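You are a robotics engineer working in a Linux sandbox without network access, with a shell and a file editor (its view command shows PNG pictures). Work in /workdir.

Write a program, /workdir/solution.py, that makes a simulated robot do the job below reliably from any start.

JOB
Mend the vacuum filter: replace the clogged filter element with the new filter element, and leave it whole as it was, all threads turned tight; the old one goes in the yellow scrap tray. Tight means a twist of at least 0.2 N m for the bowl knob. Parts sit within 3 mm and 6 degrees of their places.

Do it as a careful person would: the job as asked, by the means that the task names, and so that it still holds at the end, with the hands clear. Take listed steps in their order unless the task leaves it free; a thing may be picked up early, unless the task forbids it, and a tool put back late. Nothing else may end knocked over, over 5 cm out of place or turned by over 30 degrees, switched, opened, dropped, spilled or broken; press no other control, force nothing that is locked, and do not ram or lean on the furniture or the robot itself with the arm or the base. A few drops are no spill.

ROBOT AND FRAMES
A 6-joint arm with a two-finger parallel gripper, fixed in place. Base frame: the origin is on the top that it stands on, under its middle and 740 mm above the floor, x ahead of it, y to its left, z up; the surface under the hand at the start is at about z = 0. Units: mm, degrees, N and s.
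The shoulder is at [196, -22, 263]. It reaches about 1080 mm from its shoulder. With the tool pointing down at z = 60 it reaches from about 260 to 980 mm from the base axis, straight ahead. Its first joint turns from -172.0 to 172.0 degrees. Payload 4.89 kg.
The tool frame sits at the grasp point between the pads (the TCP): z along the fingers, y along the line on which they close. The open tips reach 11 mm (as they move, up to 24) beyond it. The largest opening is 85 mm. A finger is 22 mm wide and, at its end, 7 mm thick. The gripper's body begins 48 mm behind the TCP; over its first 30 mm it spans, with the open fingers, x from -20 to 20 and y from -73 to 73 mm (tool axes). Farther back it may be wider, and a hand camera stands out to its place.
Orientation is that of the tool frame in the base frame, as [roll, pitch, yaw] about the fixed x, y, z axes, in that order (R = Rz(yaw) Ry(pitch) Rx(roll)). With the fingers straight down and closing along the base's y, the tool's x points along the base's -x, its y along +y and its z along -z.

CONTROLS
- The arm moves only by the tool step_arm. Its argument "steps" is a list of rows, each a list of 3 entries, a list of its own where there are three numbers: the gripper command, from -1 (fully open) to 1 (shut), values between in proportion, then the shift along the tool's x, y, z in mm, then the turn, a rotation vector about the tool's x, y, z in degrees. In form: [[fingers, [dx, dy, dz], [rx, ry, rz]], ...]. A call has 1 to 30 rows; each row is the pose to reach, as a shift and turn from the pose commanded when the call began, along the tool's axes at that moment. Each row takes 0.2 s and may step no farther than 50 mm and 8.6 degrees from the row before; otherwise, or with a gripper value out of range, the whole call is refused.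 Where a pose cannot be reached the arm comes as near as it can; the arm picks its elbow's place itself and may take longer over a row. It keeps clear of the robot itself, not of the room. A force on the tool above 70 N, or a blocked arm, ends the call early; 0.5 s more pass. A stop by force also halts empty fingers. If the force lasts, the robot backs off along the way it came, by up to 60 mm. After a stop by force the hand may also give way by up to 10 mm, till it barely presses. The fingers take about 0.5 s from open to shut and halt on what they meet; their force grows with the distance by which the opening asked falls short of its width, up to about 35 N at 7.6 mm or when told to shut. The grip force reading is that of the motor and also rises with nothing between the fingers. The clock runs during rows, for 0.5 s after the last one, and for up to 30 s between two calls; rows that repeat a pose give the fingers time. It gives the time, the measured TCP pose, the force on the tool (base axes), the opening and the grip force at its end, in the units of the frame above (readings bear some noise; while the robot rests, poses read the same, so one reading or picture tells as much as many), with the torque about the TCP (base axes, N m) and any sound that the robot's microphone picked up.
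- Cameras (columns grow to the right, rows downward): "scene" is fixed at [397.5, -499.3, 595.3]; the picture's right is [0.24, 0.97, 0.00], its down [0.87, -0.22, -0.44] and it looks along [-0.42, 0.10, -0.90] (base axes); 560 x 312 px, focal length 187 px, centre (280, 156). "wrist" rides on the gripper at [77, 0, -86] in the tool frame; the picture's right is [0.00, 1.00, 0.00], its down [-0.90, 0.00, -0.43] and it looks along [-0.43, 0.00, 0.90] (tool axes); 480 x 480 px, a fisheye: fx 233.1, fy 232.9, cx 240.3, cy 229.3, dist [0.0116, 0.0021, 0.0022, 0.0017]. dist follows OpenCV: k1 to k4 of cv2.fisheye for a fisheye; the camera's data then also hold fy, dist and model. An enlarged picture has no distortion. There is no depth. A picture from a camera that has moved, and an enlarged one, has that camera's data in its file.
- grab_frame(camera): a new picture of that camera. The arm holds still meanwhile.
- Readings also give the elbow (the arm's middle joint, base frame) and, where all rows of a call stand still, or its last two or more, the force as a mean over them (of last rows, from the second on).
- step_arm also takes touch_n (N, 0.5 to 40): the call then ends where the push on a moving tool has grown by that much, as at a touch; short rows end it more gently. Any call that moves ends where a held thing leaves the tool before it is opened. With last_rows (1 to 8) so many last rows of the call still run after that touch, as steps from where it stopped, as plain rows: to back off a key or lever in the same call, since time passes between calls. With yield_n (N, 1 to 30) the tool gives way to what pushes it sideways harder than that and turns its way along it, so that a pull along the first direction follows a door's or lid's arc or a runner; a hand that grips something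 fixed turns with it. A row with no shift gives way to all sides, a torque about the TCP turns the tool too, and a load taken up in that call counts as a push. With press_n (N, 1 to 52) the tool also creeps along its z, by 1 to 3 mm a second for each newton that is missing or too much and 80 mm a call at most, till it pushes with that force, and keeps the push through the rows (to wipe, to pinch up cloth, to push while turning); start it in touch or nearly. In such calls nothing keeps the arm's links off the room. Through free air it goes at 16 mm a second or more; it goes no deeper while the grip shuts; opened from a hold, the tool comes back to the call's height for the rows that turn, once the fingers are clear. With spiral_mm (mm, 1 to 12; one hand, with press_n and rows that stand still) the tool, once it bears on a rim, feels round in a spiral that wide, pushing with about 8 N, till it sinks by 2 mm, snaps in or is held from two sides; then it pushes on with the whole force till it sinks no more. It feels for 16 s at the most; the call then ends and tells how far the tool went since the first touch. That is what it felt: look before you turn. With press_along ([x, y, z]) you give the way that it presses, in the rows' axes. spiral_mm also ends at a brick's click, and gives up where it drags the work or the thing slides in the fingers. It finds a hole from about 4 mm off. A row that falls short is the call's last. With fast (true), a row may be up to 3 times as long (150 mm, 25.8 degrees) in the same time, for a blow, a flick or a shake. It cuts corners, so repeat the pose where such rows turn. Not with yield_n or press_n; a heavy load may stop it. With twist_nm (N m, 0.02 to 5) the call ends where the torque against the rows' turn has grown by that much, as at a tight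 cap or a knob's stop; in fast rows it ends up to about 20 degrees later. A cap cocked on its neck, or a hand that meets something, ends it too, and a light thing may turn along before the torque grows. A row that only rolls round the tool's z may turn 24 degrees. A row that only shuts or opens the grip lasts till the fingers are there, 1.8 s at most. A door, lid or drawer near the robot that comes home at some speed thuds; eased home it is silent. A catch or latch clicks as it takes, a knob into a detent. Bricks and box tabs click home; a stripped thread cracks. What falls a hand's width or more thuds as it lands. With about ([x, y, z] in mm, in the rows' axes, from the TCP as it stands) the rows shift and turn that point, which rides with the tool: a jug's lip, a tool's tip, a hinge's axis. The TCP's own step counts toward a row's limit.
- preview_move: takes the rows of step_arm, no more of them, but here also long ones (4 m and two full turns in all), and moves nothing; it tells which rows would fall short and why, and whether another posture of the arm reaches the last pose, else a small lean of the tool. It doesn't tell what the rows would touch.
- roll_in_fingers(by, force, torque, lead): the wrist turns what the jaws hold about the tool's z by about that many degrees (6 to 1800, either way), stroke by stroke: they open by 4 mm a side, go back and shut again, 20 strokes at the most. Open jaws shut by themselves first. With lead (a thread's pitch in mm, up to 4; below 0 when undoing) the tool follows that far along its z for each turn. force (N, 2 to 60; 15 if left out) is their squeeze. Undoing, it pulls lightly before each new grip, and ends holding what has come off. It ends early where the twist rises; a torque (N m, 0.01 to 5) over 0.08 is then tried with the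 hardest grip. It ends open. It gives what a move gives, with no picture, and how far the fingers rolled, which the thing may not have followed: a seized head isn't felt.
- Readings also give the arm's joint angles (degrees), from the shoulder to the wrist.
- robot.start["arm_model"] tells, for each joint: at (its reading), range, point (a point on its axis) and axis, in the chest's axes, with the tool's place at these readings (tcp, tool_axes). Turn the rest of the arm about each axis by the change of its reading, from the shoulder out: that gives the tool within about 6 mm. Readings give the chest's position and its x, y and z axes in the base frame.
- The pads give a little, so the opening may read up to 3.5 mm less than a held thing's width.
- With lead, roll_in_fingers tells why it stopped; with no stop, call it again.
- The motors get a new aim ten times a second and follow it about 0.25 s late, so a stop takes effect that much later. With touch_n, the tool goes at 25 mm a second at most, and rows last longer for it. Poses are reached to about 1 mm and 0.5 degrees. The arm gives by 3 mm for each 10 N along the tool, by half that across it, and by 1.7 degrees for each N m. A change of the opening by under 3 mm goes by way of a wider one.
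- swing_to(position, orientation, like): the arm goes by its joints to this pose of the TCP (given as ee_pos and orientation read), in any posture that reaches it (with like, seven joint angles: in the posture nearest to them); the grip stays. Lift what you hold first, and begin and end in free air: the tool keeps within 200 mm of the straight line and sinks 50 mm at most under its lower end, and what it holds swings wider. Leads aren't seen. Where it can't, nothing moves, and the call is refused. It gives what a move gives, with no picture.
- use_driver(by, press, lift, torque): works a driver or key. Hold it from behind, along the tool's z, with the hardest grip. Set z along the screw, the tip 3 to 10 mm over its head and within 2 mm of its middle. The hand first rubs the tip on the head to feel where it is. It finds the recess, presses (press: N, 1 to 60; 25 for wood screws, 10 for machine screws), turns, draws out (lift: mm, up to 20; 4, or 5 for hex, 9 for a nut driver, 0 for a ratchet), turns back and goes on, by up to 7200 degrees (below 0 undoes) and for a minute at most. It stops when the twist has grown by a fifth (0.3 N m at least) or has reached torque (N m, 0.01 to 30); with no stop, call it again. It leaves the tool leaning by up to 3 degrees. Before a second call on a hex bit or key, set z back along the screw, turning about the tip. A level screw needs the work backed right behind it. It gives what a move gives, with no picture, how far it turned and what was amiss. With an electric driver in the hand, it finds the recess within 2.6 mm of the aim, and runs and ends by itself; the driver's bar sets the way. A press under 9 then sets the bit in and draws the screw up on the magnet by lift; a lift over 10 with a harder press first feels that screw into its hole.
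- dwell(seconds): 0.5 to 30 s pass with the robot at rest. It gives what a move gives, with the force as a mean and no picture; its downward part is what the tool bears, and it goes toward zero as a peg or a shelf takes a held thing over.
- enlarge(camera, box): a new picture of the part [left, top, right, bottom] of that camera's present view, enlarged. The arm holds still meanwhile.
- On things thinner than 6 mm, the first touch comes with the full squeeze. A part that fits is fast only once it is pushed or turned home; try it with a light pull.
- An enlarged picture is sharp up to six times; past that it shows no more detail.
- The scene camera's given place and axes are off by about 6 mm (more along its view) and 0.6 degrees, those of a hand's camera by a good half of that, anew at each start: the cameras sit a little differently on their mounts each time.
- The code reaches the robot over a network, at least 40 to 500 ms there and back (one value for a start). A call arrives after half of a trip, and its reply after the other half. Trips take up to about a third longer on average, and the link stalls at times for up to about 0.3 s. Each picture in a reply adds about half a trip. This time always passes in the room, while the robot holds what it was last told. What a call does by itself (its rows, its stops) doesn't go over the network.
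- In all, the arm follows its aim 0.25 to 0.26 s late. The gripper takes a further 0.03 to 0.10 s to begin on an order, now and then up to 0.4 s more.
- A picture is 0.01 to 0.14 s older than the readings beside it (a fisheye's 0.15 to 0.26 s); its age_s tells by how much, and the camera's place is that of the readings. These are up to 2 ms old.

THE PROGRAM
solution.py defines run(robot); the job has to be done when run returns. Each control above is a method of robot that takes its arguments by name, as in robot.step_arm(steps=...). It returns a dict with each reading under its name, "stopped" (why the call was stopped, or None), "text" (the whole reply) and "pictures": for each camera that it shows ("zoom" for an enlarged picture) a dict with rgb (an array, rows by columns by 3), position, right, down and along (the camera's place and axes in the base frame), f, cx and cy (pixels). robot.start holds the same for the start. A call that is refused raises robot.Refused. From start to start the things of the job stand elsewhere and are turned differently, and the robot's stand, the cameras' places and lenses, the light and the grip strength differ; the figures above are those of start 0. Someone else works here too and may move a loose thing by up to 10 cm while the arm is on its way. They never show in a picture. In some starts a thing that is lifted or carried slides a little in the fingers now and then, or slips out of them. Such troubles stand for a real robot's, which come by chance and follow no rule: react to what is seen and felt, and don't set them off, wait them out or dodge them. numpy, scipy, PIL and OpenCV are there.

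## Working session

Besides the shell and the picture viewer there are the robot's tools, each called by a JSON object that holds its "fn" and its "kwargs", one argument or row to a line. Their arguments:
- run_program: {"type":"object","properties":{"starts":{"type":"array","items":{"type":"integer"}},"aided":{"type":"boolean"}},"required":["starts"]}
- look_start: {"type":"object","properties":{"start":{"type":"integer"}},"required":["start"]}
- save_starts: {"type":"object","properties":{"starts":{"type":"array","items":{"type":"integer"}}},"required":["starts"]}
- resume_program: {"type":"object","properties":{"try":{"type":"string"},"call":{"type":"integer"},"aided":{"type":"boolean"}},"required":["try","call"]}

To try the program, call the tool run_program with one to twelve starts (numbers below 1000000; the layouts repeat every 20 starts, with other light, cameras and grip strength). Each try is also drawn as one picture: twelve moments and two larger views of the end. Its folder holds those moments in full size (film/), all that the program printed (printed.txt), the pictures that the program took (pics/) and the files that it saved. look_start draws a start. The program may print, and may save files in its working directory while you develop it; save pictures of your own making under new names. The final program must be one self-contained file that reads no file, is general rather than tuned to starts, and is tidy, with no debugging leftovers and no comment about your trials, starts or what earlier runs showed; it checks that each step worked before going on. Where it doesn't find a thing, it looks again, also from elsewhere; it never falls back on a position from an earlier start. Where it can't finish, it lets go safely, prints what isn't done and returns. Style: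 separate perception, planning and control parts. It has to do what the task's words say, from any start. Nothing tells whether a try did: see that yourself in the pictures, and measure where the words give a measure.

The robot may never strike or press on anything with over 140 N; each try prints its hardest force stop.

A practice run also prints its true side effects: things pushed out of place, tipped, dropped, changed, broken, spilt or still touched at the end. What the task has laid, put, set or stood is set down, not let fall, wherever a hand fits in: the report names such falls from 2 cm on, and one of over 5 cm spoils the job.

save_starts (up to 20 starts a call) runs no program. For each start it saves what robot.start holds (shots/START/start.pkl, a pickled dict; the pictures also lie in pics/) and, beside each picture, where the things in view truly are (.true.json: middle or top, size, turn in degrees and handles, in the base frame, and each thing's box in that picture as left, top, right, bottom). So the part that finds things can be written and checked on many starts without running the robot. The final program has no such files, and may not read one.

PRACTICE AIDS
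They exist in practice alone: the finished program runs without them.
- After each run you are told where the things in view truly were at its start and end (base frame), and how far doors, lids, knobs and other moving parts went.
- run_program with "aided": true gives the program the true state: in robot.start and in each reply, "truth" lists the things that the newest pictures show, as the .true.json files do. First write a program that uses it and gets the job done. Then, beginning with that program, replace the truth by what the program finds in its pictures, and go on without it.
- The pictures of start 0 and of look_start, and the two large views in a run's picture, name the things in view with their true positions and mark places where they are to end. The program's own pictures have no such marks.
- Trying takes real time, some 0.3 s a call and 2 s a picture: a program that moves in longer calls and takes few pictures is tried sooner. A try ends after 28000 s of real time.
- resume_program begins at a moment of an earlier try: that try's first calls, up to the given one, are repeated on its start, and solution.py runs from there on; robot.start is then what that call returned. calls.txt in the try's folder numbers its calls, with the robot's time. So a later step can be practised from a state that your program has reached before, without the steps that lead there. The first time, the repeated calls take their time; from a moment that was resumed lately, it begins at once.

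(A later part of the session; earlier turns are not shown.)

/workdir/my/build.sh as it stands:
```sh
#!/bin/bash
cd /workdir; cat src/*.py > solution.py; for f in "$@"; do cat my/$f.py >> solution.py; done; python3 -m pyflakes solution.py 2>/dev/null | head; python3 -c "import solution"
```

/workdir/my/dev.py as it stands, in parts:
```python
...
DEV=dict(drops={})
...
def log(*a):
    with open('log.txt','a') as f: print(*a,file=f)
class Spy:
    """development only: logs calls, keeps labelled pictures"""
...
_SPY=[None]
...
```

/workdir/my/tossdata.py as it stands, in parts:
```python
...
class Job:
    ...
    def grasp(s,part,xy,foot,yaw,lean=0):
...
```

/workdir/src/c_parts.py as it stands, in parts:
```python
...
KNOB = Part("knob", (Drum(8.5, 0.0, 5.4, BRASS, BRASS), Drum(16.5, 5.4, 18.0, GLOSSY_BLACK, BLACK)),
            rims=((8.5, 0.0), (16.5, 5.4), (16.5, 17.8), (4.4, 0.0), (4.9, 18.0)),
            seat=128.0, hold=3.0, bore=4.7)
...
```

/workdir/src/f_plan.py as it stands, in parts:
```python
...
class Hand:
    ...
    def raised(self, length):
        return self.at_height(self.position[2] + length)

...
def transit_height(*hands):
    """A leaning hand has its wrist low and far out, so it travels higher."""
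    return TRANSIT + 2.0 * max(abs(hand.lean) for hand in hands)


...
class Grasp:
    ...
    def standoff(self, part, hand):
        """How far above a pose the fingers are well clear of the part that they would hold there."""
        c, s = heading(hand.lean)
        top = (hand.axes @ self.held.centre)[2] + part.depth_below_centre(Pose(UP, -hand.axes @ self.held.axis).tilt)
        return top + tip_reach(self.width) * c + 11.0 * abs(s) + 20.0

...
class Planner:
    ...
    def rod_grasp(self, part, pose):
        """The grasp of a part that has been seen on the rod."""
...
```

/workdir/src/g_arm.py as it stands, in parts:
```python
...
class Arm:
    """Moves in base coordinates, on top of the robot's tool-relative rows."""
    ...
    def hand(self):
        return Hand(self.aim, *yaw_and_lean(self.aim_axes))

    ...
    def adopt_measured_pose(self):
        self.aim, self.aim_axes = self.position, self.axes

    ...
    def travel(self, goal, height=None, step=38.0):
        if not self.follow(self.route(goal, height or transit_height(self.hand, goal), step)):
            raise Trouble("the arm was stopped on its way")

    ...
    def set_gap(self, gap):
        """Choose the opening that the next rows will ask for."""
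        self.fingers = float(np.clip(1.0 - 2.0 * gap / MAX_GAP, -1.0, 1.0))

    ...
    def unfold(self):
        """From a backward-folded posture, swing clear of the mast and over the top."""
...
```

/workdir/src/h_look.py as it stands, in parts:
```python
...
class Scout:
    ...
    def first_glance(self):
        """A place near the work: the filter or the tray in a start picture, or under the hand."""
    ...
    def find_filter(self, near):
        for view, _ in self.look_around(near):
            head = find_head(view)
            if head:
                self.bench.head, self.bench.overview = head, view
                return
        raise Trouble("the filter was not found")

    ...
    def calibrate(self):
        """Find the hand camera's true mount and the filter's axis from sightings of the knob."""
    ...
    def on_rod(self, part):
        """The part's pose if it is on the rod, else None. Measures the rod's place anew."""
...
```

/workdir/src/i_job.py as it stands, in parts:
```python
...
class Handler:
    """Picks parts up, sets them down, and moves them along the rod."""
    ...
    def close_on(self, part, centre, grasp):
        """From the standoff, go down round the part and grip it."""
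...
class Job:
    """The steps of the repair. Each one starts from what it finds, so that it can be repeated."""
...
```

```bash
cd /workdir && cat > my/expA.py <<'EOF'

def _tr(r):
    o=r.grab_frame(camera='wrist'); T={t['name']:t for t in o['truth']}
    h,k=T.get('filter head'),T.get('bowl knob')
    return f"head {h and h['centre'][:2]} {h and h['yaw']} knob {k and k['centre'][2]} {k and k['yaw']} rel {h and k and (k['yaw']-h['yaw']+180)%360-180}"
def run(robot):
    spy=_SPY[0]=Spy(robot); job=spy.job=Job(spy)
    job.arm.unfold(); job.scout.find_filter(job.scout.first_glance()); job.scout.calibrate()
    pose=job.scout.on_rod(KNOB); grasp=job.planner.rod_grasp(KNOB,pose); h=job.handler; arm=job.arm
    arm.set_gap(grasp.opening)
    arm.travel(grasp.hand.raised(grasp.standoff(KNOB, grasp.hand)), transit_height(grasp.hand) - 3.0)
    h.close_on(KNOB, grasp.hand.position + grasp.hand.axes @ grasp.held.centre, grasp)
    r=robot
    o=r.step_arm(steps=[[1.,[0,0,0],[0,0,0]]]*5); y0=o['orientation'][2]
    print('grip',o['grip_force'],o['finger_gap'],o['ft_torque'],_tr(r))
    for sign,n,d in ((-1,20,3.0),(1,36,3.0)):
        for i in range(n):
            o=r.step_arm(steps=[[1.,[0,0,0],[0,0,sign*d/2]]]+[[1.,[0,0,0],[0,0,sign*d]]]*3)
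            a=(y0-o['orientation'][2]+180)%360-180
            print(f"{a:.1f} T{o['ft_torque'][2]}",_tr(r) if i%2 else '')
            if abs(o['ft_torque'][2])>0.9: break
    r.step_arm(steps=[[-0.2,[0,0,0],[0,0,0]]]); r.step_arm(steps=[[-0.2,[0,0,-40],[0,0,0]]])
EOF
my/build.sh dev expA
```

```text
(no output)
```

{"fn": "run_program", "kwargs": {
  "starts": [12,1],
  "aided": true
}}

```text
start 12: the program ran to its end; ended at 146 s after 108 calls; force stops 0; side effects: none; picture: runs/027_start12/film.png
truly, at the start (base frame, mm): filter head middle [111.0, -525.0, 72.0], turned -85.0 degrees; new filter element middle [218.0, -439.0, 28.0], turned -69.0 degrees; baffle plate middle [111.0, -525.0, 104.0], turned -85.0 degrees; filter bowl middle [111.0, -525.0, 78.0], turned -85.0 degrees; bowl knob middle [111.0, -525.0, 137.0], turned -85.0 degrees; clogged filter element middle [111.0, -525.0, 68.0], turned -85.0 degrees; yellow scrap tray top [147.0, -728.0, 4.0], turned -113.0 degrees; filter parts tray middle [166.0, -253.0, 10.0], turned -85.0 degrees; filter leaflet middle [428.0, -538.0, 133.0], turned -95.0 degrees
truly, at the end (base frame, mm): filter head middle [111.0, -525.0, 72.0], turned -90.0 degrees; new filter element middle [218.0, -439.0, 28.0], turned -69.0 degrees; baffle plate middle [111.0, -525.0, 104.0], turned -90.0 degrees; filter bowl middle [111.0, -525.0, 78.0], turned -90.0 degrees; sealing ring middle [111.0, -525.0, 122.0], turned -90.0 degrees; bowl knob middle [111.0, -525.0, 137.0], turned -128.0 degrees; clogged filter element middle [111.0, -525.0, 68.0], turned -90.0 degrees; yellow scrap tray top [147.0, -728.0, 4.0], turned -113.0 degrees; scrap tray middle [147.0, -728.0, 18.0],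 turned -113.0 degrees; filter leaflet middle [428.0, -538.0, 133.0], turned -95.0 degrees; filter parts tray middle [166.0, -253.0, 10.0], turned -85.0 degrees
grip 28.2 32.7 [0.01, -0.01, 0.03] head [111.0, -524.0] -85.0 knob 137.0 -85.0 rel 0.0
-3.0 T-0.05 
-5.8 T-0.02 head [111.0, -524.0] -85.0 knob 137.0 -79.0 rel 6.0
-9.1 T-0.03 
-12.0 T-0.05 head [111.0, -524.0] -85.0 knob 137.0 -73.0 rel 12.0
-15.0 T-0.01 
-18.0 T-0.03 head [111.0, -524.0] -85.0 knob 137.0 -67.0 rel 18.0
-20.8 T-0.02 
-23.8 T-0.02 head [111.0, -524.0] -85.0 knob 137.0 -61.0 rel 24.0
-26.8 T-0.02 
-29.8 T0.01 head [111.0, -524.0] -85.0 knob 137.0 -55.0 rel 30.0
-33.1 T-0.02 
-35.8 T-0.04 head [111.0, -524.0] -85.0 knob 137.0 -49.0 rel 36.0
-38.8 T-0.06 
-41.9 T-0.02 head [111.0, -524.0] -85.0 knob 137.0 -43.0 rel 42.0
-45.0 T-0.04 
-48.0 T-0.02 head [111.0, -524.0] -85.0 knob 137.0 -37.0 rel 48.0
-51.0 T-0.01 
-53.9 T-0.03 head [111.0, -524.0] -85.0 knob 137.0 -31.0 rel 54.0
-56.8 T-0.03 
-60.1 T-0.02 head [111.0, -524.0] -85.0 knob 137.0 -25.0 rel 60.0
-57.3 T0.02 
-54.0 T0.0 head [111.0, -524.0] -85.0 knob 137.0 -31.0 rel 54.0
-51.1 T0.01 
-48.3 T0.02 head [111.0, -524.0] -85.0 knob 137.0 -37.0 rel 48.0
-44.9 T0.03 
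-42.1 T0.03 head [111.0, -524.0] -85.0 knob 137.0 -43.0 rel 42.0
-39.2 T0.0 
-36.2 T0.0 head [111.0, -524.0] -85.0 knob 137.0 -49.0 rel 36.0
-32.9 T0.02 
-30.2 T-0.01 head [111.0, -524.0] -85.0 knob 137.0 -55.0 rel 30.0
-27.1 T0.02 
-24.1 T0.02 head [111.0, -524.0] -85.0 knob 137.0 -61.0 rel 24.0
-21.1 T0.01 
-17.9 T0.03 head [111.0, -525.0] -85.0 knob 137.0 -67.0 rel 18.0
-15.3 T0.01 
-12.1 T0.04 head [111.0, -525.0] -85.0 knob 137.0 -73.0 rel 12.0
-9.1 T0.04 
-6.0 T0.1 head [111.0, -525.0] -85.0 knob 137.0 -79.0 rel 6.0
-3.0 T0.06 
0.0 T0.05 head [111.0, -525.0] -85.0 knob 137.0 -85.0 rel 0.0
2.9 T0.05 
5.9 T0.09 head [111.0, -525.0] -85.0 knob 137.0 -91.0 rel -6.0
8.9 T0.07 
11.6 T0.14 head [111.0, -525.0] -85.0 knob 137.0 -96.0 rel -11.0
14.6 T0.24 
17.8 T0.2 head [111.0, -525.0] -85.0 knob 137.0 -102.0 rel -17.0
20.6 T0.07 
23.5 T0.32 head [111.0, -525.0] -85.0 knob 137.0 -108.0 rel -23.0
26.4 T0.08 
29.4 T0.36 head [111.0, -525.0] -85.0 knob 137.0 -113.0 rel -28.0
32.4 T0.37 
35.3 T0.37 head [110.0, -525.0] -85.0 knob 137.0 -118.0 rel -33.0
38.2 T0.31 
41.4 T0.4 head [110.0, -524.0] -86.0 knob 137.0 -123.0 rel -37.0
44.6 T0.29 
47.8 T0.21 head [111.0, -525.0] -90.0 knob 137.0 -128.0 rel -38.0

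start 1: the program ran to its end; ended at 120 s after 108 calls; force stops 0; side effects: none; picture: runs/027_start1/film.png
truly, at the start (base frame, mm): filter head middle [523.0, 103.0, 72.0], turned 16.0 degrees; new filter element middle [525.0, 240.0, 28.0], turned 160.0 degrees; baffle plate middle [523.0, 103.0, 104.0], turned 16.0 degrees; filter bowl middle [523.0, 103.0, 78.0], turned 16.0 degrees; sealing ring middle [523.0, 103.0, 122.0], turned 16.0 degrees; bowl knob middle [523.0, 103.0, 137.0], turned 16.0 degrees; clogged filter element middle [523.0, 103.0, 68.0], turned 16.0 degrees; yellow scrap tray top [756.0, 243.0, 4.0], turned -25.0 degrees
truly, at the end (base frame, mm): filter head middle [522.0, 104.0, 72.0], turned 13.0 degrees; new filter element middle [525.0, 240.0, 28.0], turned 160.0 degrees; baffle plate middle [522.0, 103.0, 104.0], turned 13.0 degrees; filter bowl middle [522.0, 104.0, 78.0], turned 13.0 degrees; sealing ring middle [522.0, 104.0, 122.0], turned 13.0 degrees; bowl knob middle [522.0, 104.0, 137.0], turned -25.0 degrees; clogged filter element middle [522.0, 103.0, 68.0], turned 13.0 degrees; yellow scrap tray top [756.0, 243.0, 4.0], turned -25.0 degrees; scrap tray middle [756.0, 243.0, 18.0], turned -25.0 degrees; filter parts tray middle [237.0, 219.0, 10.0], turned -28.0 degrees; filter leaflet middle [450.0, 501.0, 133.0], turned -3.0 degrees
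grip 27.8 33.0 [0.0, 0.03, -0.03] head [522.0, 103.0] 16.0 knob 137.0 16.0 rel 0.0
-3.0 T-0.06 
-5.8 T-0.03 head [522.0, 103.0] 16.0 knob 137.0 22.0 rel 6.0
-8.7 T-0.05 
-11.9 T-0.05 head [522.0, 103.0] 16.0 knob 137.0 28.0 rel 12.0
-14.8 T-0.04 
-17.8 T-0.04 head [522.0, 103.0] 16.0 knob 137.0 34.0 rel 18.0
-20.9 T0.01 
-23.8 T-0.01 head [522.0, 103.0] 16.0 knob 137.0 40.0 rel 24.0
-26.9 T0.03 
-30.0 T-0.04 head [522.0, 103.0] 16.0 knob 137.0 46.0 rel 30.0
-32.9 T0.01 
-35.9 T-0.05 head [522.0, 103.0] 16.0 knob 137.0 51.0 rel 35.0
-38.9 T-0.03 
-42.0 T-0.05 head [522.0, 103.0] 16.0 knob 137.0 57.0 rel 41.0
-44.9 T-0.02 
-48.1 T-0.02 head [522.0, 103.0] 16.0 knob 137.0 63.0 rel 47.0
-51.0 T0.03 
-53.9 T-0.03 head [522.0, 103.0] 16.0 knob 137.0 69.0 rel 53.0
-56.8 T-0.01 
-59.8 T0.0 head [522.0, 103.0] 16.0 knob 137.0 75.0 rel 59.0
-57.2 T0.04 
-54.3 T0.0 head [522.0, 103.0] 16.0 knob 137.0 69.0 rel 53.0
-51.1 T0.02 
-47.9 T0.02 head [522.0, 103.0] 16.0 knob 137.0 63.0 rel 47.0
-45.3 T0.03 
-42.0 T0.0 head [522.0, 103.0] 16.0 knob 137.0 57.0 rel 41.0
-39.2 T0.0 
-36.4 T-0.01 head [522.0, 103.0] 16.0 knob 137.0 51.0 rel 35.0
-33.1 T0.0 
-30.1 T0.01 head [522.0, 103.0] 16.0 knob 137.0 45.0 rel 29.0
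-27.0 T0.05 
-24.1 T-0.01 head [522.0, 103.0] 16.0 knob 137.0 39.0 rel 23.0
-21.0 T0.03 
-18.3 T0.07 head [522.0, 103.0] 16.0 knob 137.0 33.0 rel 17.0
-14.9 T0.04 
-12.2 T0.02 head [522.0, 103.0] 16.0 knob 137.0 27.0 rel 11.0
-9.0 T0.06 
-6.1 T0.04 head [522.0, 103.0] 16.0 knob 137.0 20.0 rel 4.0
-3.1 T0.1 
0.0 T0.04 head [522.0, 103.0] 16.0 knob 137.0 14.0 rel -2.0
2.9 T0.06 
5.9 T0.11 head [522.0, 103.0] 16.0 knob 137.0 8.0 rel -8.0
8.6 T0.19 
11.7 T0.17 head [523.0, 103.0] 16.0 knob 137.0 2.0 rel -14.0
15.0 T0.05 
17.5 T0.09 head [523.0, 103.0] 16.0 knob 137.0 -3.0 rel -19.0
20.8 T0.18 
23.6 T0.19 head [522.0, 103.0] 15.0 knob 137.0 -9.0 rel -24.0
26.5 T0.34 
29.4 T0.31 head [522.0, 103.0] 15.0 knob 137.0 -15.0 rel -30.0
32.2 T0.27 
35.2 T0.43 head [522.0, 103.0] 15.0 knob 137.0 -21.0 rel -36.0
38.1 T0.5 
41.6 T0.42 head [522.0, 104.0] 13.0 knob 137.0 -24.0 rel -37.0
44.3 T0.36 
47.4 T0.29 head [522.0, 104.0] 13.0 knob 137.0 -25.0 rel -38.0
```

```bash
cd /workdir && cat > my/twist.py <<'EOF'

def _tr(r):
    o=r.grab_frame(camera='wrist'); T={t['name']:t for t in o['truth']}
    h,k=T.get('filter head'),T.get('bowl knob')
    if not (h and k): return None
    return (h['centre'][0],h['centre'][1],h['yaw'],k['centre'][2],(k['yaw']-h['yaw']+180)%360-180)
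def _f(t): return 'none' if t is None else '(%d,%d y%d z%d rel%d)'%t
_roll=Arm.roll
def _r2(self,by,**k):
    if 'last' not in DEV or DEV['last']*by<0: log('TW before',by,_f(_tr(self.robot)))
    DEV['last']=by
    _roll(self,by,**k)
    log('TW roll',by,[l for l in self.state['text'].splitlines() if l.startswith(('fingers rolled','strokes','stopped'))],self.position,_f(_tr(self.robot)))
Arm.roll=_r2
_tight=Handler.tighten
def _tighten(self):
    _tight(self)
    arm=self.arm; r=arm.robot
    first=_tr(r)
    o=r.step_arm(steps=[[1.,[0,0,0],[0,0,0]]]*3); y0=o['orientation'][2]
    seq=[]
    for i in range(30):
        o=r.step_arm(steps=[[1.,[0,0,0],[0,0,1.0]]]+[[1.,[0,0,0],[0,0,2.0]]]*2)
        t=_tr(r)
        seq.append('%.0f:T%.2f,h%d,r%d'%((y0-o['orientation'][2]+180)%360-180,o['ft_torque'][2],t[2]-first[2],t[4]))
        if (first[2]-t[2]+180)%360-180>=4: break
    log('TW sweep',' '.join(seq))
    arm.state=o; arm.adopt_measured_pose()
Handler.tighten=_tighten
EOF
my/build.sh dev twist
```

```text
(no output)
```

{"fn": "run_program", "kwargs": {
  "starts": [12,1,110,111,113,114,115,116,117,118],
  "aided": true
}}

```text
start 12: the program ran to its end; ended at 850 s after 293 calls; force stops 0; side effects: none; picture: runs/028_start12/film.png
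truly, at the start (base frame, mm): filter head middle [111.0, -525.0, 72.0], turned -85.0 degrees; new filter element middle [218.0, -439.0, 28.0], turned -69.0 degrees; baffle plate middle [111.0, -525.0, 104.0], turned -85.0 degrees; filter bowl middle [111.0, -525.0, 78.0], turned -85.0 degrees; bowl knob middle [111.0, -525.0, 137.0], turned -85.0 degrees; clogged filter element middle [111.0, -525.0, 68.0], turned -85.0 degrees; yellow scrap tray top [147.0, -728.0, 4.0], turned -113.0 degrees; filter parts tray middle [166.0, -253.0, 10.0], turned -85.0 degrees; filter leaflet middle [428.0, -538.0, 133.0], turned -95.0 degrees
truly, at the end (base frame, mm): filter head middle [111.0, -523.0, 72.0], turned -89.0 degrees; new filter element middle [111.0, -523.0, 68.0], turned -143.0 degrees; baffle plate middle [112.0, -524.0, 104.0], turned -85.0 degrees; filter bowl middle [111.0, -523.0, 78.0], turned -100.0 degrees; sealing ring middle [112.0, -524.0, 122.0], turned -87.0 degrees; bowl knob middle [111.0, -523.0, 137.0], turned -82.0 degrees; clogged filter element middle [148.0, -729.0, 32.0], turned -75.0 degrees; yellow scrap tray top [147.0, -728.0, 4.0], turned -113.0 degrees; scrap tray middle [147.0, -728.0, 18.0], turned -113.0 degrees; filter leaflet middle [428.0, -538.0, 133.0], turned -95.0 degrees; filter parts tray middle [166.0, -253.0, 10.0], turned -85.0 degrees
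The filter has its new element, the knob is tight, and the old element is in the scrap tray.

start 1: the program ran to its end; ended at 731 s after 263 calls; force stops 0; side effects: none; picture: runs/028_start1/film.png
truly, at the start (base frame, mm): filter head middle [523.0, 103.0, 72.0], turned 16.0 degrees; new filter element middle [525.0, 240.0, 28.0], turned 160.0 degrees; baffle plate middle [523.0, 103.0, 104.0], turned 16.0 degrees; filter bowl middle [523.0, 103.0, 78.0], turned 16.0 degrees; sealing ring middle [523.0, 103.0, 122.0], turned 16.0 degrees; bowl knob middle [523.0, 103.0, 137.0], turned 16.0 degrees; clogged filter element middle [523.0, 103.0, 68.0], turned 16.0 degrees; yellow scrap tray top [756.0, 243.0, 4.0], turned -25.0 degrees
truly, at the end (base frame, mm): filter head middle [519.0, 102.0, 72.0], turned 11.0 degrees; new filter element middle [519.0, 102.0, 68.0], turned 135.0 degrees; baffle plate middle [519.0, 102.0, 104.0], turned 15.0 degrees; filter bowl middle [519.0, 102.0, 78.0], turned -12.0 degrees; sealing ring middle [519.0, 102.0, 122.0], turned 5.0 degrees; bowl knob middle [519.0, 102.0, 137.0], turned -47.0 degrees; clogged filter element middle [759.0, 240.0, 32.0], turned 18.0 degrees; yellow scrap tray top [756.0, 243.0, 4.0], turned -25.0 degrees; scrap tray middle [756.0, 243.0, 18.0], turned -25.0 degrees; filter parts tray middle [237.0, 219.0, 10.0], turned -28.0 degrees; filter leaflet middle [450.0, 501.0, 133.0], turned -3.0 degrees
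The filter has its new element, the knob is tight, and the old element is in the scrap tray.

start 110: the program ran to its end; ended at 832 s after 296 calls; force stops 0; side effects: none; picture: runs/028_start110/film.png
truly, at the start (base frame, mm): filter head middle [272.0, -526.0, 72.0], turned -79.0 degrees; new filter element middle [231.0, -284.0, 34.0], turned -28.0 degrees; baffle plate middle [272.0, -526.0, 104.0], turned -79.0 degrees; filter bowl middle [272.0, -526.0, 78.0], turned -79.0 degrees; sealing ring middle [272.0, -526.0, 122.0], turned -79.0 degrees; bowl knob middle [272.0, -526.0, 137.0], turned -79.0 degrees; clogged filter element middle [272.0, -526.0, 68.0], turned -79.0 degrees; yellow scrap tray top [235.0, -750.0, 4.0], turned -79.0 degrees; filter leaflet middle [483.0, -488.0, 133.0], turned -92.0 degrees; filter parts tray middle [218.0, -236.0, 10.0], turned -107.0 degrees
truly, at the end (base frame, mm): filter head middle [272.0, -524.0, 72.0], turned -83.0 degrees; new filter element middle [272.0, -525.0, 68.0], turned -24.0 degrees; baffle plate middle [273.0, -524.0, 104.0], turned -65.0 degrees; filter bowl middle [272.0, -524.0, 78.0], turned -53.0 degrees; sealing ring middle [273.0, -525.0, 122.0], turned -80.0 degrees; bowl knob middle [272.0, -524.0, 137.0], turned -110.0 degrees; clogged filter element middle [233.0, -753.0, 32.0], turned -87.0 degrees; yellow scrap tray top [235.0, -750.0, 4.0], turned -79.0 degrees; filter leaflet middle [483.0, -488.0, 133.0], turned -92.0 degrees; scrap tray middle [235.0, -750.0, 18.0], turned -79.0 degrees; filter parts tray middle [218.0, -236.0, 10.0], turned -107.0 degrees
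The filter has its new element, the knob is tight, and the old element is in the scrap tray.

start 111: the program ran to its end; ended at 766 s after 282 calls; force stops 0; side effects: none; picture: runs/028_start111/film.png
truly, at the start (base frame, mm): filter head middle [111.0, -525.0, 72.0], turned -29.0 degrees; new filter element middle [277.0, -444.0, 28.0], turned -23.0 degrees; baffle plate middle [111.0, -525.0, 104.0], turned -29.0 degrees; filter bowl middle [111.0, -525.0, 78.0], turned -29.0 degrees; sealing ring middle [111.0, -525.0, 122.0], turned -29.0 degrees; bowl knob middle [111.0, -525.0, 137.0], turned -29.0 degrees; clogged filter element middle [111.0, -525.0, 68.0], turned -29.0 degrees; yellow scrap tray top [225.0, -709.0, 4.0], turned -106.0 degrees
truly, at the end (base frame, mm): filter head middle [112.0, -523.0, 72.0], turned -34.0 degrees; new filter element middle [112.0, -523.0, 68.0], turned -112.0 degrees; baffle plate middle [112.0, -524.0, 104.0], turned -110.0 degrees; filter bowl middle [112.0, -523.0, 78.0], turned -93.0 degrees; sealing ring middle [112.0, -523.0, 122.0], turned -36.0 degrees; bowl knob middle [112.0, -523.0, 137.0], turned -51.0 degrees; clogged filter element middle [224.0, -709.0, 32.0], turned -20.0 degrees; yellow scrap tray top [225.0, -709.0, 4.0], turned -106.0 degrees; scrap tray middle [225.0, -709.0, 18.0], turned -106.0 degrees; filter parts tray middle [254.0, -257.0, 10.0], turned -81.0 degrees; filter leaflet middle [509.0, -479.0, 133.0], turned -89.0 degrees
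The filter has its new element, the knob is tight, and the old element is in the scrap tray.

start 113: the program ran to its end; ended at 727 s after 255 calls; force stops 0; side effects: none; picture: runs/028_start113/film.png
truly, at the start (base frame, mm): filter head middle [360.0, -372.0, 72.0], turned -45.0 degrees; new filter element middle [460.0, -295.0, 28.0], turned 121.0 degrees; baffle plate middle [360.0, -372.0, 104.0], turned -45.0 degrees; filter bowl middle [360.0, -372.0, 78.0], turned -45.0 degrees; sealing ring middle [360.0, -372.0, 122.0], turned -45.0 degrees; bowl knob middle [360.0, -372.0, 137.0], turned -45.0 degrees; clogged filter element middle [360.0, -372.0, 68.0], turned -45.0 degrees; yellow scrap tray top [616.0, -447.0, 4.0], turned -82.0 degrees; filter leaflet middle [620.0, -46.0, 133.0], turned -45.0 degrees; filter parts tray middle [284.0, -70.0, 10.0], turned -49.0 degrees
truly, at the end (base frame, mm): filter head middle [359.0, -371.0, 72.0], turned -51.0 degrees; new filter element middle [359.0, -371.0, 68.0], turned 93.0 degrees; baffle plate middle [359.0, -371.0, 104.0], turned -50.0 degrees; filter bowl middle [359.0, -371.0, 78.0], turned -42.0 degrees; sealing ring middle [359.0, -371.0, 122.0], turned -50.0 degrees; bowl knob middle [359.0, -371.0, 137.0], turned -88.0 degrees; clogged filter element middle [615.0, -447.0, 32.0], turned -23.0 degrees; yellow scrap tray top [616.0, -447.0, 4.0], turned -82.0 degrees; scrap tray middle [616.0, -447.0, 18.0], turned -82.0 degrees; filter parts tray middle [284.0, -70.0, 10.0], turned -49.0 degrees
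The filter has its new element, the knob is tight, and the old element is in the scrap tray.

start 114: the program ran to its end; ended at 771 s after 308 calls; force stops 0; side effects: none; picture: runs/028_start114/film.png
truly, at the start (base frame, mm): filter head middle [231.0, -496.0, 72.0], turned -85.0 degrees; new filter element middle [125.0, -286.0, 34.0], turned 135.0 degrees; baffle plate middle [231.0, -496.0, 104.0], turned -85.0 degrees; filter bowl middle [231.0, -496.0, 78.0], turned -85.0 degrees; sealing ring middle [231.0, -496.0, 122.0], turned -85.0 degrees; bowl knob middle [231.0, -496.0, 137.0], turned -85.0 degrees; clogged filter element middle [231.0, -496.0, 68.0], turned -85.0 degrees; yellow scrap tray top [205.0, -689.0, 4.0], turned -95.0 degrees; filter parts tray middle [203.0, -274.0, 10.0], turned -97.0 degrees
truly, at the end (base frame, mm): filter head middle [230.0, -494.0, 72.0], turned -90.0 degrees; new filter element middle [230.0, -495.0, 68.0], turned 149.0 degrees; baffle plate middle [230.0, -494.0, 104.0], turned -80.0 degrees; filter bowl middle [230.0, -494.0, 78.0], turned -82.0 degrees; sealing ring middle [230.0, -494.0, 122.0], turned -98.0 degrees; bowl knob middle [230.0, -494.0, 137.0], turned -132.0 degrees; clogged filter element middle [206.0, -687.0, 32.0], turned -90.0 degrees; yellow scrap tray top [205.0, -689.0, 4.0], turned -95.0 degrees; scrap tray middle [205.0, -689.0, 18.0], turned -95.0 degrees; filter parts tray middle [203.0, -274.0, 10.0], turned -97.0 degrees; filter leaflet middle [511.0, -638.0, 133.0], turned -93.0 degrees
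The filter has its new element, the knob is tight, and the old element is in the scrap tray.

start 115: the program ran to its end; ended at 762 s after 273 calls; force stops 0; side effects: none; picture: runs/028_start115/film.png
truly, at the start (base frame, mm): filter head middle [163.0, -521.0, 72.0], turned -122.0 degrees; new filter element middle [229.0, -244.0, 34.0], turned 32.0 degrees; baffle plate middle [163.0, -521.0, 104.0], turned -122.0 degrees; filter bowl middle [163.0, -521.0, 78.0], turned -122.0 degrees; sealing ring middle [163.0, -521.0, 122.0], turned -122.0 degrees; bowl knob middle [163.0, -521.0, 137.0], turned -122.0 degrees; clogged filter element middle [163.0, -521.0, 68.0], turned -122.0 degrees; yellow scrap tray top [227.0, -721.0, 4.0], turned -78.0 degrees; scrap tray middle [227.0, -721.0, 18.0], turned -78.0 degrees
truly, at the end (base frame, mm): filter head middle [162.0, -520.0, 72.0], turned -127.0 degrees; new filter element middle [162.0, -520.0, 68.0], turned 8.0 degrees; baffle plate middle [162.0, -520.0, 104.0], turned -118.0 degrees; filter bowl middle [162.0, -520.0, 78.0], turned -128.0 degrees; sealing ring middle [162.0, -520.0, 122.0], turned -123.0 degrees; bowl knob middle [162.0, -520.0, 137.0], turned -156.0 degrees; clogged filter element middle [228.0, -721.0, 32.0], turned -119.0 degrees; yellow scrap tray top [227.0, -721.0, 4.0], turned -78.0 degrees; scrap tray middle [227.0, -721.0, 18.0], turned -78.0 degrees; filter leaflet middle [517.0, -499.0, 133.0], turned -90.0 degrees; filter parts tray middle [252.0, -227.0, 10.0], turned -75.0 degrees
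The filter has its new element, the knob is tight, and the old element is in the scrap tray.

start 116: the program ran to its end; ended at 807 s after 259 calls; force stops 0; side effects: none; picture: runs/028_start116/film.png
truly, at the start (base frame, mm): filter head middle [214.0, 594.0, 72.0], turned 30.0 degrees; new filter element middle [222.0, 349.0, 28.0], turned -46.0 degrees; baffle plate middle [214.0, 594.0, 104.0], turned 30.0 degrees; filter bowl middle [214.0, 594.0, 78.0], turned 30.0 degrees; bowl knob middle [214.0, 594.0, 137.0], turned 30.0 degrees; clogged filter element middle [214.0, 594.0, 68.0], turned 30.0 degrees; yellow scrap tray top [338.0, 459.0, 4.0], turned -38.0 degrees; filter leaflet middle [26.0, 702.0, 133.0], turned 51.0 degrees
truly, at the end (base frame, mm): filter head middle [213.0, 593.0, 72.0], turned 26.0 degrees; new filter element middle [213.0, 594.0, 68.0], turned -39.0 degrees; baffle plate middle [213.0, 594.0, 104.0], turned 37.0 degrees; filter bowl middle [212.0, 594.0, 78.0], turned 26.0 degrees; sealing ring middle [213.0, 594.0, 122.0], turned 37.0 degrees; bowl knob middle [213.0, 593.0, 137.0], turned -147.0 degrees; clogged filter element middle [339.0, 462.0, 32.0], turned 12.0 degrees; yellow scrap tray top [338.0, 459.0, 4.0], turned -38.0 degrees; filter leaflet middle [26.0, 702.0, 133.0], turned 51.0 degrees; scrap tray middle [338.0, 459.0, 18.0], turned -38.0 degrees; filter parts tray middle [31.0, 309.0, 10.0], turned 57.0 degrees
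The filter has its new element, the knob is tight, and the old element is in the scrap tray.

start 117: the program ran to its end; ended at 720 s after 250 calls; force stops 0; side effects: none; picture: runs/028_start117/film.png
truly, at the start (base frame, mm): filter head middle [153.0, -503.0, 72.0], turned -122.0 degrees; new filter element middle [338.0, -511.0, 28.0], turned -52.0 degrees; baffle plate middle [153.0, -503.0, 104.0], turned -122.0 degrees; filter bowl middle [153.0, -503.0, 78.0], turned -122.0 degrees; bowl knob middle [153.0, -503.0, 137.0], turned -122.0 degrees; clogged filter element middle [153.0, -503.0, 68.0], turned -122.0 degrees; yellow scrap tray top [183.0, -712.0, 4.0], turned -63.0 degrees; filter parts tray middle [246.0, -252.0, 10.0], turned -101.0 degrees; filter leaflet middle [499.0, -531.0, 133.0], turned -89.0 degrees; scrap tray middle [183.0, -712.0, 18.0], turned -63.0 degrees
truly, at the end (base frame, mm): filter head middle [154.0, -501.0, 72.0], turned -130.0 degrees; new filter element middle [154.0, -501.0, 68.0], turned -110.0 degrees; baffle plate middle [154.0, -501.0, 104.0], turned -124.0 degrees; filter bowl middle [155.0, -502.0, 78.0], turned -78.0 degrees; sealing ring middle [155.0, -502.0, 122.0], turned -112.0 degrees; bowl knob middle [154.0, -501.0, 137.0], turned -159.0 degrees; clogged filter element middle [183.0, -712.0, 32.0], turned -118.0 degrees; yellow scrap tray top [183.0, -712.0, 4.0], turned -63.0 degrees; scrap tray middle [183.0, -712.0, 18.0], turned -63.0 degrees; filter parts tray middle [246.0, -252.0, 10.0], turned -101.0 degrees; filter leaflet middle [499.0, -531.0, 133.0], turned -89.0 degrees
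The filter has its new element, the knob is tight, and the old element is in the scrap tray.

start 118: the program ran to its end; ended at 731 s after 285 calls; force stops 0; side effects: none; picture: runs/028_start118/film.png
truly, at the start (base frame, mm): filter head middle [428.0, -149.0, 72.0], turned 163.0 degrees; new filter element middle [494.0, -312.0, 28.0], turned 30.0 degrees; baffle plate middle [428.0, -149.0, 104.0], turned 163.0 degrees; filter bowl middle [428.0, -149.0, 78.0], turned 163.0 degrees; sealing ring middle [428.0, -149.0, 122.0], turned 163.0 degrees; bowl knob middle [428.0, -149.0, 137.0], turned 163.0 degrees; clogged filter element middle [428.0, -149.0, 68.0], turned 163.0 degrees; yellow scrap tray top [195.0, -287.0, 4.0], turned -153.0 degrees; filter leaflet middle [418.0, -548.0, 133.0], turned 175.0 degrees; filter parts tray middle [711.0, -249.0, 10.0], turned 148.0 degrees
truly, at the end (base frame, mm): filter head middle [426.0, -147.0, 72.0], turned 158.0 degrees; new filter element middle [427.0, -147.0, 68.0], turned 29.0 degrees; baffle plate middle [426.0, -147.0, 104.0], turned 156.0 degrees; filter bowl middle [426.0, -147.0, 78.0], turned 151.0 degrees; sealing ring middle [426.0, -147.0, 122.0], turned 157.0 degrees; bowl knob middle [426.0, -147.0, 137.0], turned 101.0 degrees; clogged filter element middle [193.0, -288.0, 32.0], turned 114.0 degrees; yellow scrap tray top [195.0, -287.0, 4.0], turned -153.0 degrees; scrap tray middle [195.0, -287.0, 18.0], turned -153.0 degrees; filter parts tray middle [711.0, -249.0, 10.0], turned 148.0 degrees; filter leaflet middle [418.0, -548.0, 133.0], turned 175.0 degrees
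The filter has its new element, the knob is tight, and the old element is in the scrap tray.
```

```bash
cd /workdir && for s in 12 1 110 111 113 114 115 116 117 118; do echo == $s; grep -h "^TW\|^!!" runs/028_start$s/log.txt | sed "s/'stopped: the twist at the wrist rose to the torque asked for'/TORQ/; s/'stopped: it has come off its thread and is still held'/OFF/; s/fingers rolled: //" | cut -c1-420; done
```

```text
== 12
TW before -1800.0 (111,-525 y-85 z137 rel0)
TW roll -1800.0 ['-870.0', 'strokes: 6'] [ 110.8 -524.3  157.1] (111,-524 y-85 z140 rel150)
TW roll -1800.0 ['-900.0', 'strokes: 6'] [ 110.8 -523.8  160. ] (111,-524 y-85 z143 rel-30)
TW roll -1800.0 ['-540.0', 'strokes: 4', OFF] [ 111.1 -523.8  167. ] (111,-524 y-85 z150 rel150)
!! 541.3 seat Trouble('the bowl does not go down the rod') 
TW before 1800.0 (111,-524 y-85 z144 rel44)
TW roll 1800.0 ['1050.0', 'strokes: 7'] [ 110.3 -523.8  156.7] (111,-524 y-85 z141 rel73)
TW roll 1800.0 ['900.0', 'strokes: 6'] [ 111.2 -523.8  153.5] (111,-524 y-85 z138 rel-111)
TW roll 1800.0 ['244.0', 'strokes: 4', TORQ] [ 110.9 -523.4  152.9] (111,-524 y-85 z137 rel20)
TW sweep 1:T0.30,h0,r19 4:T0.23,h0,r18 5:T0.37,h0,r16 7:T0.42,h0,r15 10:T0.08,h0,r13 11:T0.39,h0,r12 13:T0.43,h0,r10 16:T0.04,h-1,r9 17:T0.32,h-2,r9 19:T0.53,h-3,r8 22:T0.39,h-4,r7
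== 1
TW before -1800.0 (522,103 y16 z137 rel0)
TW roll -1800.0 ['-870.0', 'strokes: 6'] [521.6 103.8 157. ] (522,103 y16 z140 rel148)
TW roll -1800.0 ['-900.0', 'strokes: 6'] [520.9 103.8 159.7] (522,103 y16 z143 rel-34)
TW roll -1800.0 ['-540.0', 'strokes: 4', OFF] [521.9 103.5 165.7] (522,103 y16 z149 rel146)
TW before 1800.0 (522,103 y16 z144 rel-4)
TW roll 1800.0 ['1050.0', 'strokes: 7'] [521.  103.1 158.6] (521,103 y16 z141 rel26)
TW roll 1800.0 ['900.0', 'strokes: 6'] [520.6 102.8 155.7] (521,103 y16 z138 rel-155)
TW roll 1800.0 ['234.0', 'strokes: 4', TORQ] [520.8 103.  155.1] (521,103 y16 z137 rel-49)
TW sweep 1:T0.34,h0,r-50 3:T0.35,h0,r-51 5:T0.49,h0,r-53 7:T0.34,h0,r-54 9:T0.34,h-1,r-55 11:T0.43,h-2,r-56 13:T0.48,h-3,r-57 15:T0.54,h-3,r-57 17:T0.37,h-3,r-58 19:T0.35,h-3,r-58 21:T0.26,h-5,r-58
== 110
TW before -1800.0 (272,-526 y-79 z137 rel0)
TW roll -1800.0 ['-870.0', 'strokes: 6'] [ 271.9 -526.3  157.4] (272,-526 y-79 z140 rel151)
TW roll -1800.0 ['-900.0', 'strokes: 6'] [ 271.9 -526.3  162.4] (272,-526 y-79 z143 rel-28)
TW roll -1800.0 ['-540.0', 'strokes: 4', OFF] [ 271.9 -526.   170.1] (271,-526 y-79 z150 rel153)
!! 532.1 recheck Trouble('the bowl is no longer where it was') 
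TW before 1800.0 (271,-526 y-79 z144 rel12)
TW roll 1800.0 ['1050.0', 'strokes: 7'] [ 271.6 -526.2  157.9] (271,-526 y-79 z141 rel41)
TW roll 1800.0 ['900.0', 'strokes: 6'] [ 271.2 -525.   156.7] (272,-525 y-78 z138 rel-139)
TW roll 1800.0 ['234.0', 'strokes: 4', TORQ] [ 272.  -525.8  155.2] (272,-525 y-79 z137 rel-19)
TW sweep 1:T0.40,h0,r-19 3:T0.14,h0,r-21 5:T0.50,h0,r-22 7:T0.31,h0,r-24 9:T0.44,h-1,r-25 11:T0.22,h-2,r-25 13:T0.61,h-3,r-26 15:T0.27,h-4,r-27
== 111
TW before -1800.0 (111,-525 y-29 z137 rel0)
TW roll -1800.0 ['-870.0', 'strokes: 6'] [ 110.8 -524.4  157.9] (111,-525 y-29 z140 rel152)
TW roll -1800.0 ['-900.0', 'strokes: 6'] [ 110.7 -524.   160.7] (111,-524 y-29 z143 rel-26)
TW roll -1800.0 ['-540.0', 'strokes: 4', OFF] [ 111.3 -523.5  167.3] (111,-524 y-29 z149 rel155)
!! 466.4 recheck Trouble('the bowl is no longer where it was') 
TW before 1800.0 (111,-524 y-29 z144 rel19)
TW roll 1800.0 ['1050.0', 'strokes: 7'] [ 111.6 -523.3  160.2] (111,-524 y-29 z141 rel49)
TW roll 1800.0 ['900.0', 'strokes: 6'] [ 111.2 -523.1  157.3] (111,-524 y-29 z138 rel-130)
TW roll 1800.0 ['234.0', 'strokes: 4', TORQ] [ 111.7 -523.5  156.4] (112,-523 y-29 z137 rel-5)
TW sweep 2:T0.31,h0,r-6 4:T0.35,h0,r-8 5:T0.23,h0,r-9 8:T0.32,h0,r-11 10:T0.54,h0,r-12 12:T0.12,h-1,r-13 14:T0.26,h-1,r-15 15:T0.24,h-2,r-15 18:T0.21,h-3,r-16 20:T0.08,h-5,r-17
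== 113
TW before -1800.0 (360,-372 y-45 z137 rel-1)
TW roll -1800.0 ['-870.0', 'strokes: 6'] [ 360.1 -372.   158.2] (360,-372 y-45 z140 rel146)
TW roll -1800.0 ['-900.0', 'strokes: 6'] [ 359.4 -371.9  160.6] (360,-372 y-45 z143 rel-37)
TW roll -1800.0 ['-540.0', 'strokes: 4', OFF] [ 359.4 -371.5  166.4] (360,-372 y-45 z149 rel143)
TW before 1800.0 (360,-372 y-45 z144 rel-1)
TW roll 1800.0 ['1050.0', 'strokes: 7'] [ 360.5 -372.4  157.2] (360,-372 y-46 z141 rel24)
TW roll 1800.0 ['900.0', 'strokes: 6'] [ 359.3 -371.6  154.3] (360,-372 y-46 z138 rel-157)
TW roll 1800.0 ['208.0', 'strokes: 4', TORQ] [ 359.3 -371.2  153.5] (360,-371 y-46 z137 rel-32)
TW sweep 2:T0.40,h0,r-33 3:T0.34,h0,r-34 5:T0.26,h-1,r-34 7:T0.31,h-2,r-35 10:T0.25,h-2,r-36 11:T0.32,h-3,r-37 14:T0.18,h-5,r-37
== 114
TW before -1800.0 (231,-496 y-85 z137 rel0)
TW roll -1800.0 ['-870.0', 'strokes: 6'] [ 230.9 -496.2  157.5] (231,-496 y-85 z140 rel151)
TW roll -1800.0 ['-900.0', 'strokes: 6'] [ 230.4 -495.9  160.8] (231,-496 y-85 z143 rel-29)
TW roll -1800.0 ['-540.0', 'strokes: 4', OFF] [ 231.  -494.8  166.9] (230,-496 y-86 z149 rel152)
TW before 1800.0 (230,-495 y-86 z144 rel2)
TW roll 1800.0 ['1050.0', 'strokes: 7'] [ 229.7 -495.   157.9] (230,-495 y-86 z141 rel32)
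TW roll 1800.0 ['900.0', 'strokes: 6'] [ 230.  -495.8  155.3] (230,-495 y-86 z138 rel-150)
TW roll 1800.0 ['234.0', 'strokes: 4', TORQ] [ 229.8 -495.3  153.3] (230,-495 y-86 z137 rel-33)
TW sweep 1:T0.41,h0,r-33 3:T0.44,h0,r-33 5:T0.47,h0,r-35 7:T0.27,h0,r-36 9:T0.62,h0,r-38 11:T0.44,h0,r-39 13:T0.50,h0,r-39 15:T0.48,h0,r-40 17:T0.24,h0,r-40 19:T0.28,h0,r-40 21:T0.36,h-1,r-40 23:T0.23,h-1,r-40 25:T0.14,h-1,r-40 28:T0.26,h-1,r-40 30:T0.24,h-1,r-40 32:T0.11,h-1,r-40 34:T-0.04,h-1,r-40 36:T0.17,h-1,r-40 37:T0.31,h-1,r-40 39:T0.41,h-1,r-40 41:T0.30,h-1,r-41 43:T0.36,h-2,r-41 45:T0.37,h-3,r-41 47:T0.52,h-
== 115
TW before -1800.0 (163,-521 y-122 z137 rel0)
TW roll -1800.0 ['-870.0', 'strokes: 6'] [ 162.7 -520.4  158.2] (163,-521 y-122 z140 rel150)
TW roll -1800.0 ['-900.0', 'strokes: 6'] [ 162.4 -520.3  161.6] (163,-521 y-122 z143 rel-30)
TW roll -1800.0 ['-540.0', 'strokes: 4', OFF] [ 162.3 -520.7  167.8] (163,-520 y-122 z149 rel151)
TW before 1800.0 (162,-520 y-122 z144 rel10)
TW roll 1800.0 ['1050.0', 'strokes: 7'] [ 162.3 -519.7  159.1] (162,-520 y-122 z141 rel42)
TW roll 1800.0 ['900.0', 'strokes: 6'] [ 162.  -519.7  156.1] (162,-520 y-123 z138 rel-137)
TW roll 1800.0 ['234.0', 'strokes: 4', TORQ] [ 162.4 -519.9  155.6] (162,-519 y-123 z137 rel-22)
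TW sweep 1:T0.11,h0,r-23 3:T0.42,h0,r-25 5:T0.28,h-1,r-25 7:T0.27,h-1,r-27 9:T0.23,h-2,r-27 11:T0.26,h-3,r-28 13:T0.56,h-4,r-29
== 116
TW before -1800.0 (214,594 y30 z137 rel0)
TW roll -1800.0 ['-870.0', 'strokes: 6'] [213.7 593.5 156.6] (214,594 y30 z140 rel149)
TW roll -1800.0 ['-900.0', 'strokes: 6'] [213.4 593.6 160.9] (214,594 y30 z143 rel-33)
TW roll -1800.0 ['-540.0', 'strokes: 4', OFF] [213.4 594.2 166.7] (214,593 y30 z149 rel145)
TW before 1800.0 (214,593 y30 z146 rel15)
TW roll 1800.0 ['1050.0', 'strokes: 7'] [213.1 593.3 158.3] (213,593 y30 z141 rel47)
TW roll 1800.0 ['900.0', 'strokes: 6'] [213.6 593.4 155.3] (214,593 y30 z138 rel-133)
TW roll 1800.0 ['388.0', 'strokes: 5', TORQ] [213.4 593.2 154. ] (213,593 y30 z137 rel-163)
TW sweep 1:T0.36,h-1,r-163 3:T0.43,h-1,r-165 5:T0.46,h-1,r-166 7:T0.58,h-1,r-168 9:T0.59,h-1,r-170 12:T0.40,h-2,r-171 13:T0.35,h-3,r-171 15:T0.33,h-3,r-173 17:T0.45,h-4,r-173
== 117
TW before -1800.0 (153,-503 y-122 z137 rel0)
TW roll -1800.0 ['-870.0', 'strokes: 6'] [ 153.3 -502.4  161.6] (153,-503 y-123 z140 rel151)
TW roll -1800.0 ['-900.0', 'strokes: 6'] [ 153.2 -502.6  164.2] (153,-503 y-123 z143 rel-28)
TW roll -1800.0 ['-540.0', 'strokes: 4', OFF] [ 153.  -502.5  169.9] (153,-503 y-123 z149 rel152)
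TW before 1800.0 (153,-502 y-123 z144 rel3)
TW roll 1800.0 ['1050.0', 'strokes: 7'] [ 153.2 -502.3  157.8] (153,-502 y-123 z141 rel33)
TW roll 1800.0 ['900.0', 'strokes: 6'] [ 153.2 -502.2  154.9] (153,-502 y-123 z138 rel-147)
TW roll 1800.0 ['234.0', 'strokes: 4', TORQ] [ 154.3 -502.1  154.2] (154,-501 y-126 z137 rel-26)
TW sweep 1:T0.29,h0,r-27 4:T0.05,h-1,r-29 6:T-0.09,h-2,r-29 7:T-0.10,h-4,r-29
== 118
TW before -1800.0 (428,-149 y163 z137 rel0)
TW roll -1800.0 ['-870.0', 'strokes: 6'] [ 427.3 -149.   157.4] (427,-149 y163 z140 rel148)
TW roll -1800.0 ['-720.0', 'strokes: 5'] [ 427.2 -149.1  159.8] (427,-149 y163 z142 rel143)
TW roll -1800.0 ['-720.0', 'strokes: 5', OFF] [ 427.3 -149.5  166.6] (427,-149 y163 z149 rel142)
TW before 1800.0 (427,-149 y163 z144 rel-14)
TW roll 1800.0 ['1050.0', 'strokes: 7'] [ 427.1 -148.4  157.4] (427,-148 y163 z141 rel19)
TW roll 1800.0 ['900.0', 'strokes: 6'] [ 426.7 -148.7  154.3] (427,-148 y163 z138 rel-161)
TW roll 1800.0 ['234.0', 'strokes: 4', TORQ] [ 427.1 -148.7  153.3] (426,-148 y163 z137 rel-50)
TW sweep 1:T0.36,h0,r-50 3:T0.52,h0,r-50 5:T0.36,h0,r-51 7:T0.39,h-1,r-52 9:T0.32,h-1,r-53 11:T0.32,h-1,r-54 13:T0.33,h-1,r-54 15:T0.48,h-1,r-55 17:T0.47,h-1,r-55 19:T0.34,h-1,r-55 21:T0.32,h-1,r-55 23:T0.07,h-1,r-55 26:T0.26,h-1,r-56 27:T0.21,h-1,r-56 30:T0.09,h-1,r-56 32:T0.13,h-1,r-56 34:T0.10,h-1,r-56 36:T0.03,h-1,r-56 38:T0.24,h-1,r-56 39:T0.36,h-1,r-56 41:T0.40,h-2,r-57 43:T0.38,h-3,r-57 45:T0.12,h-5,r-57
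```

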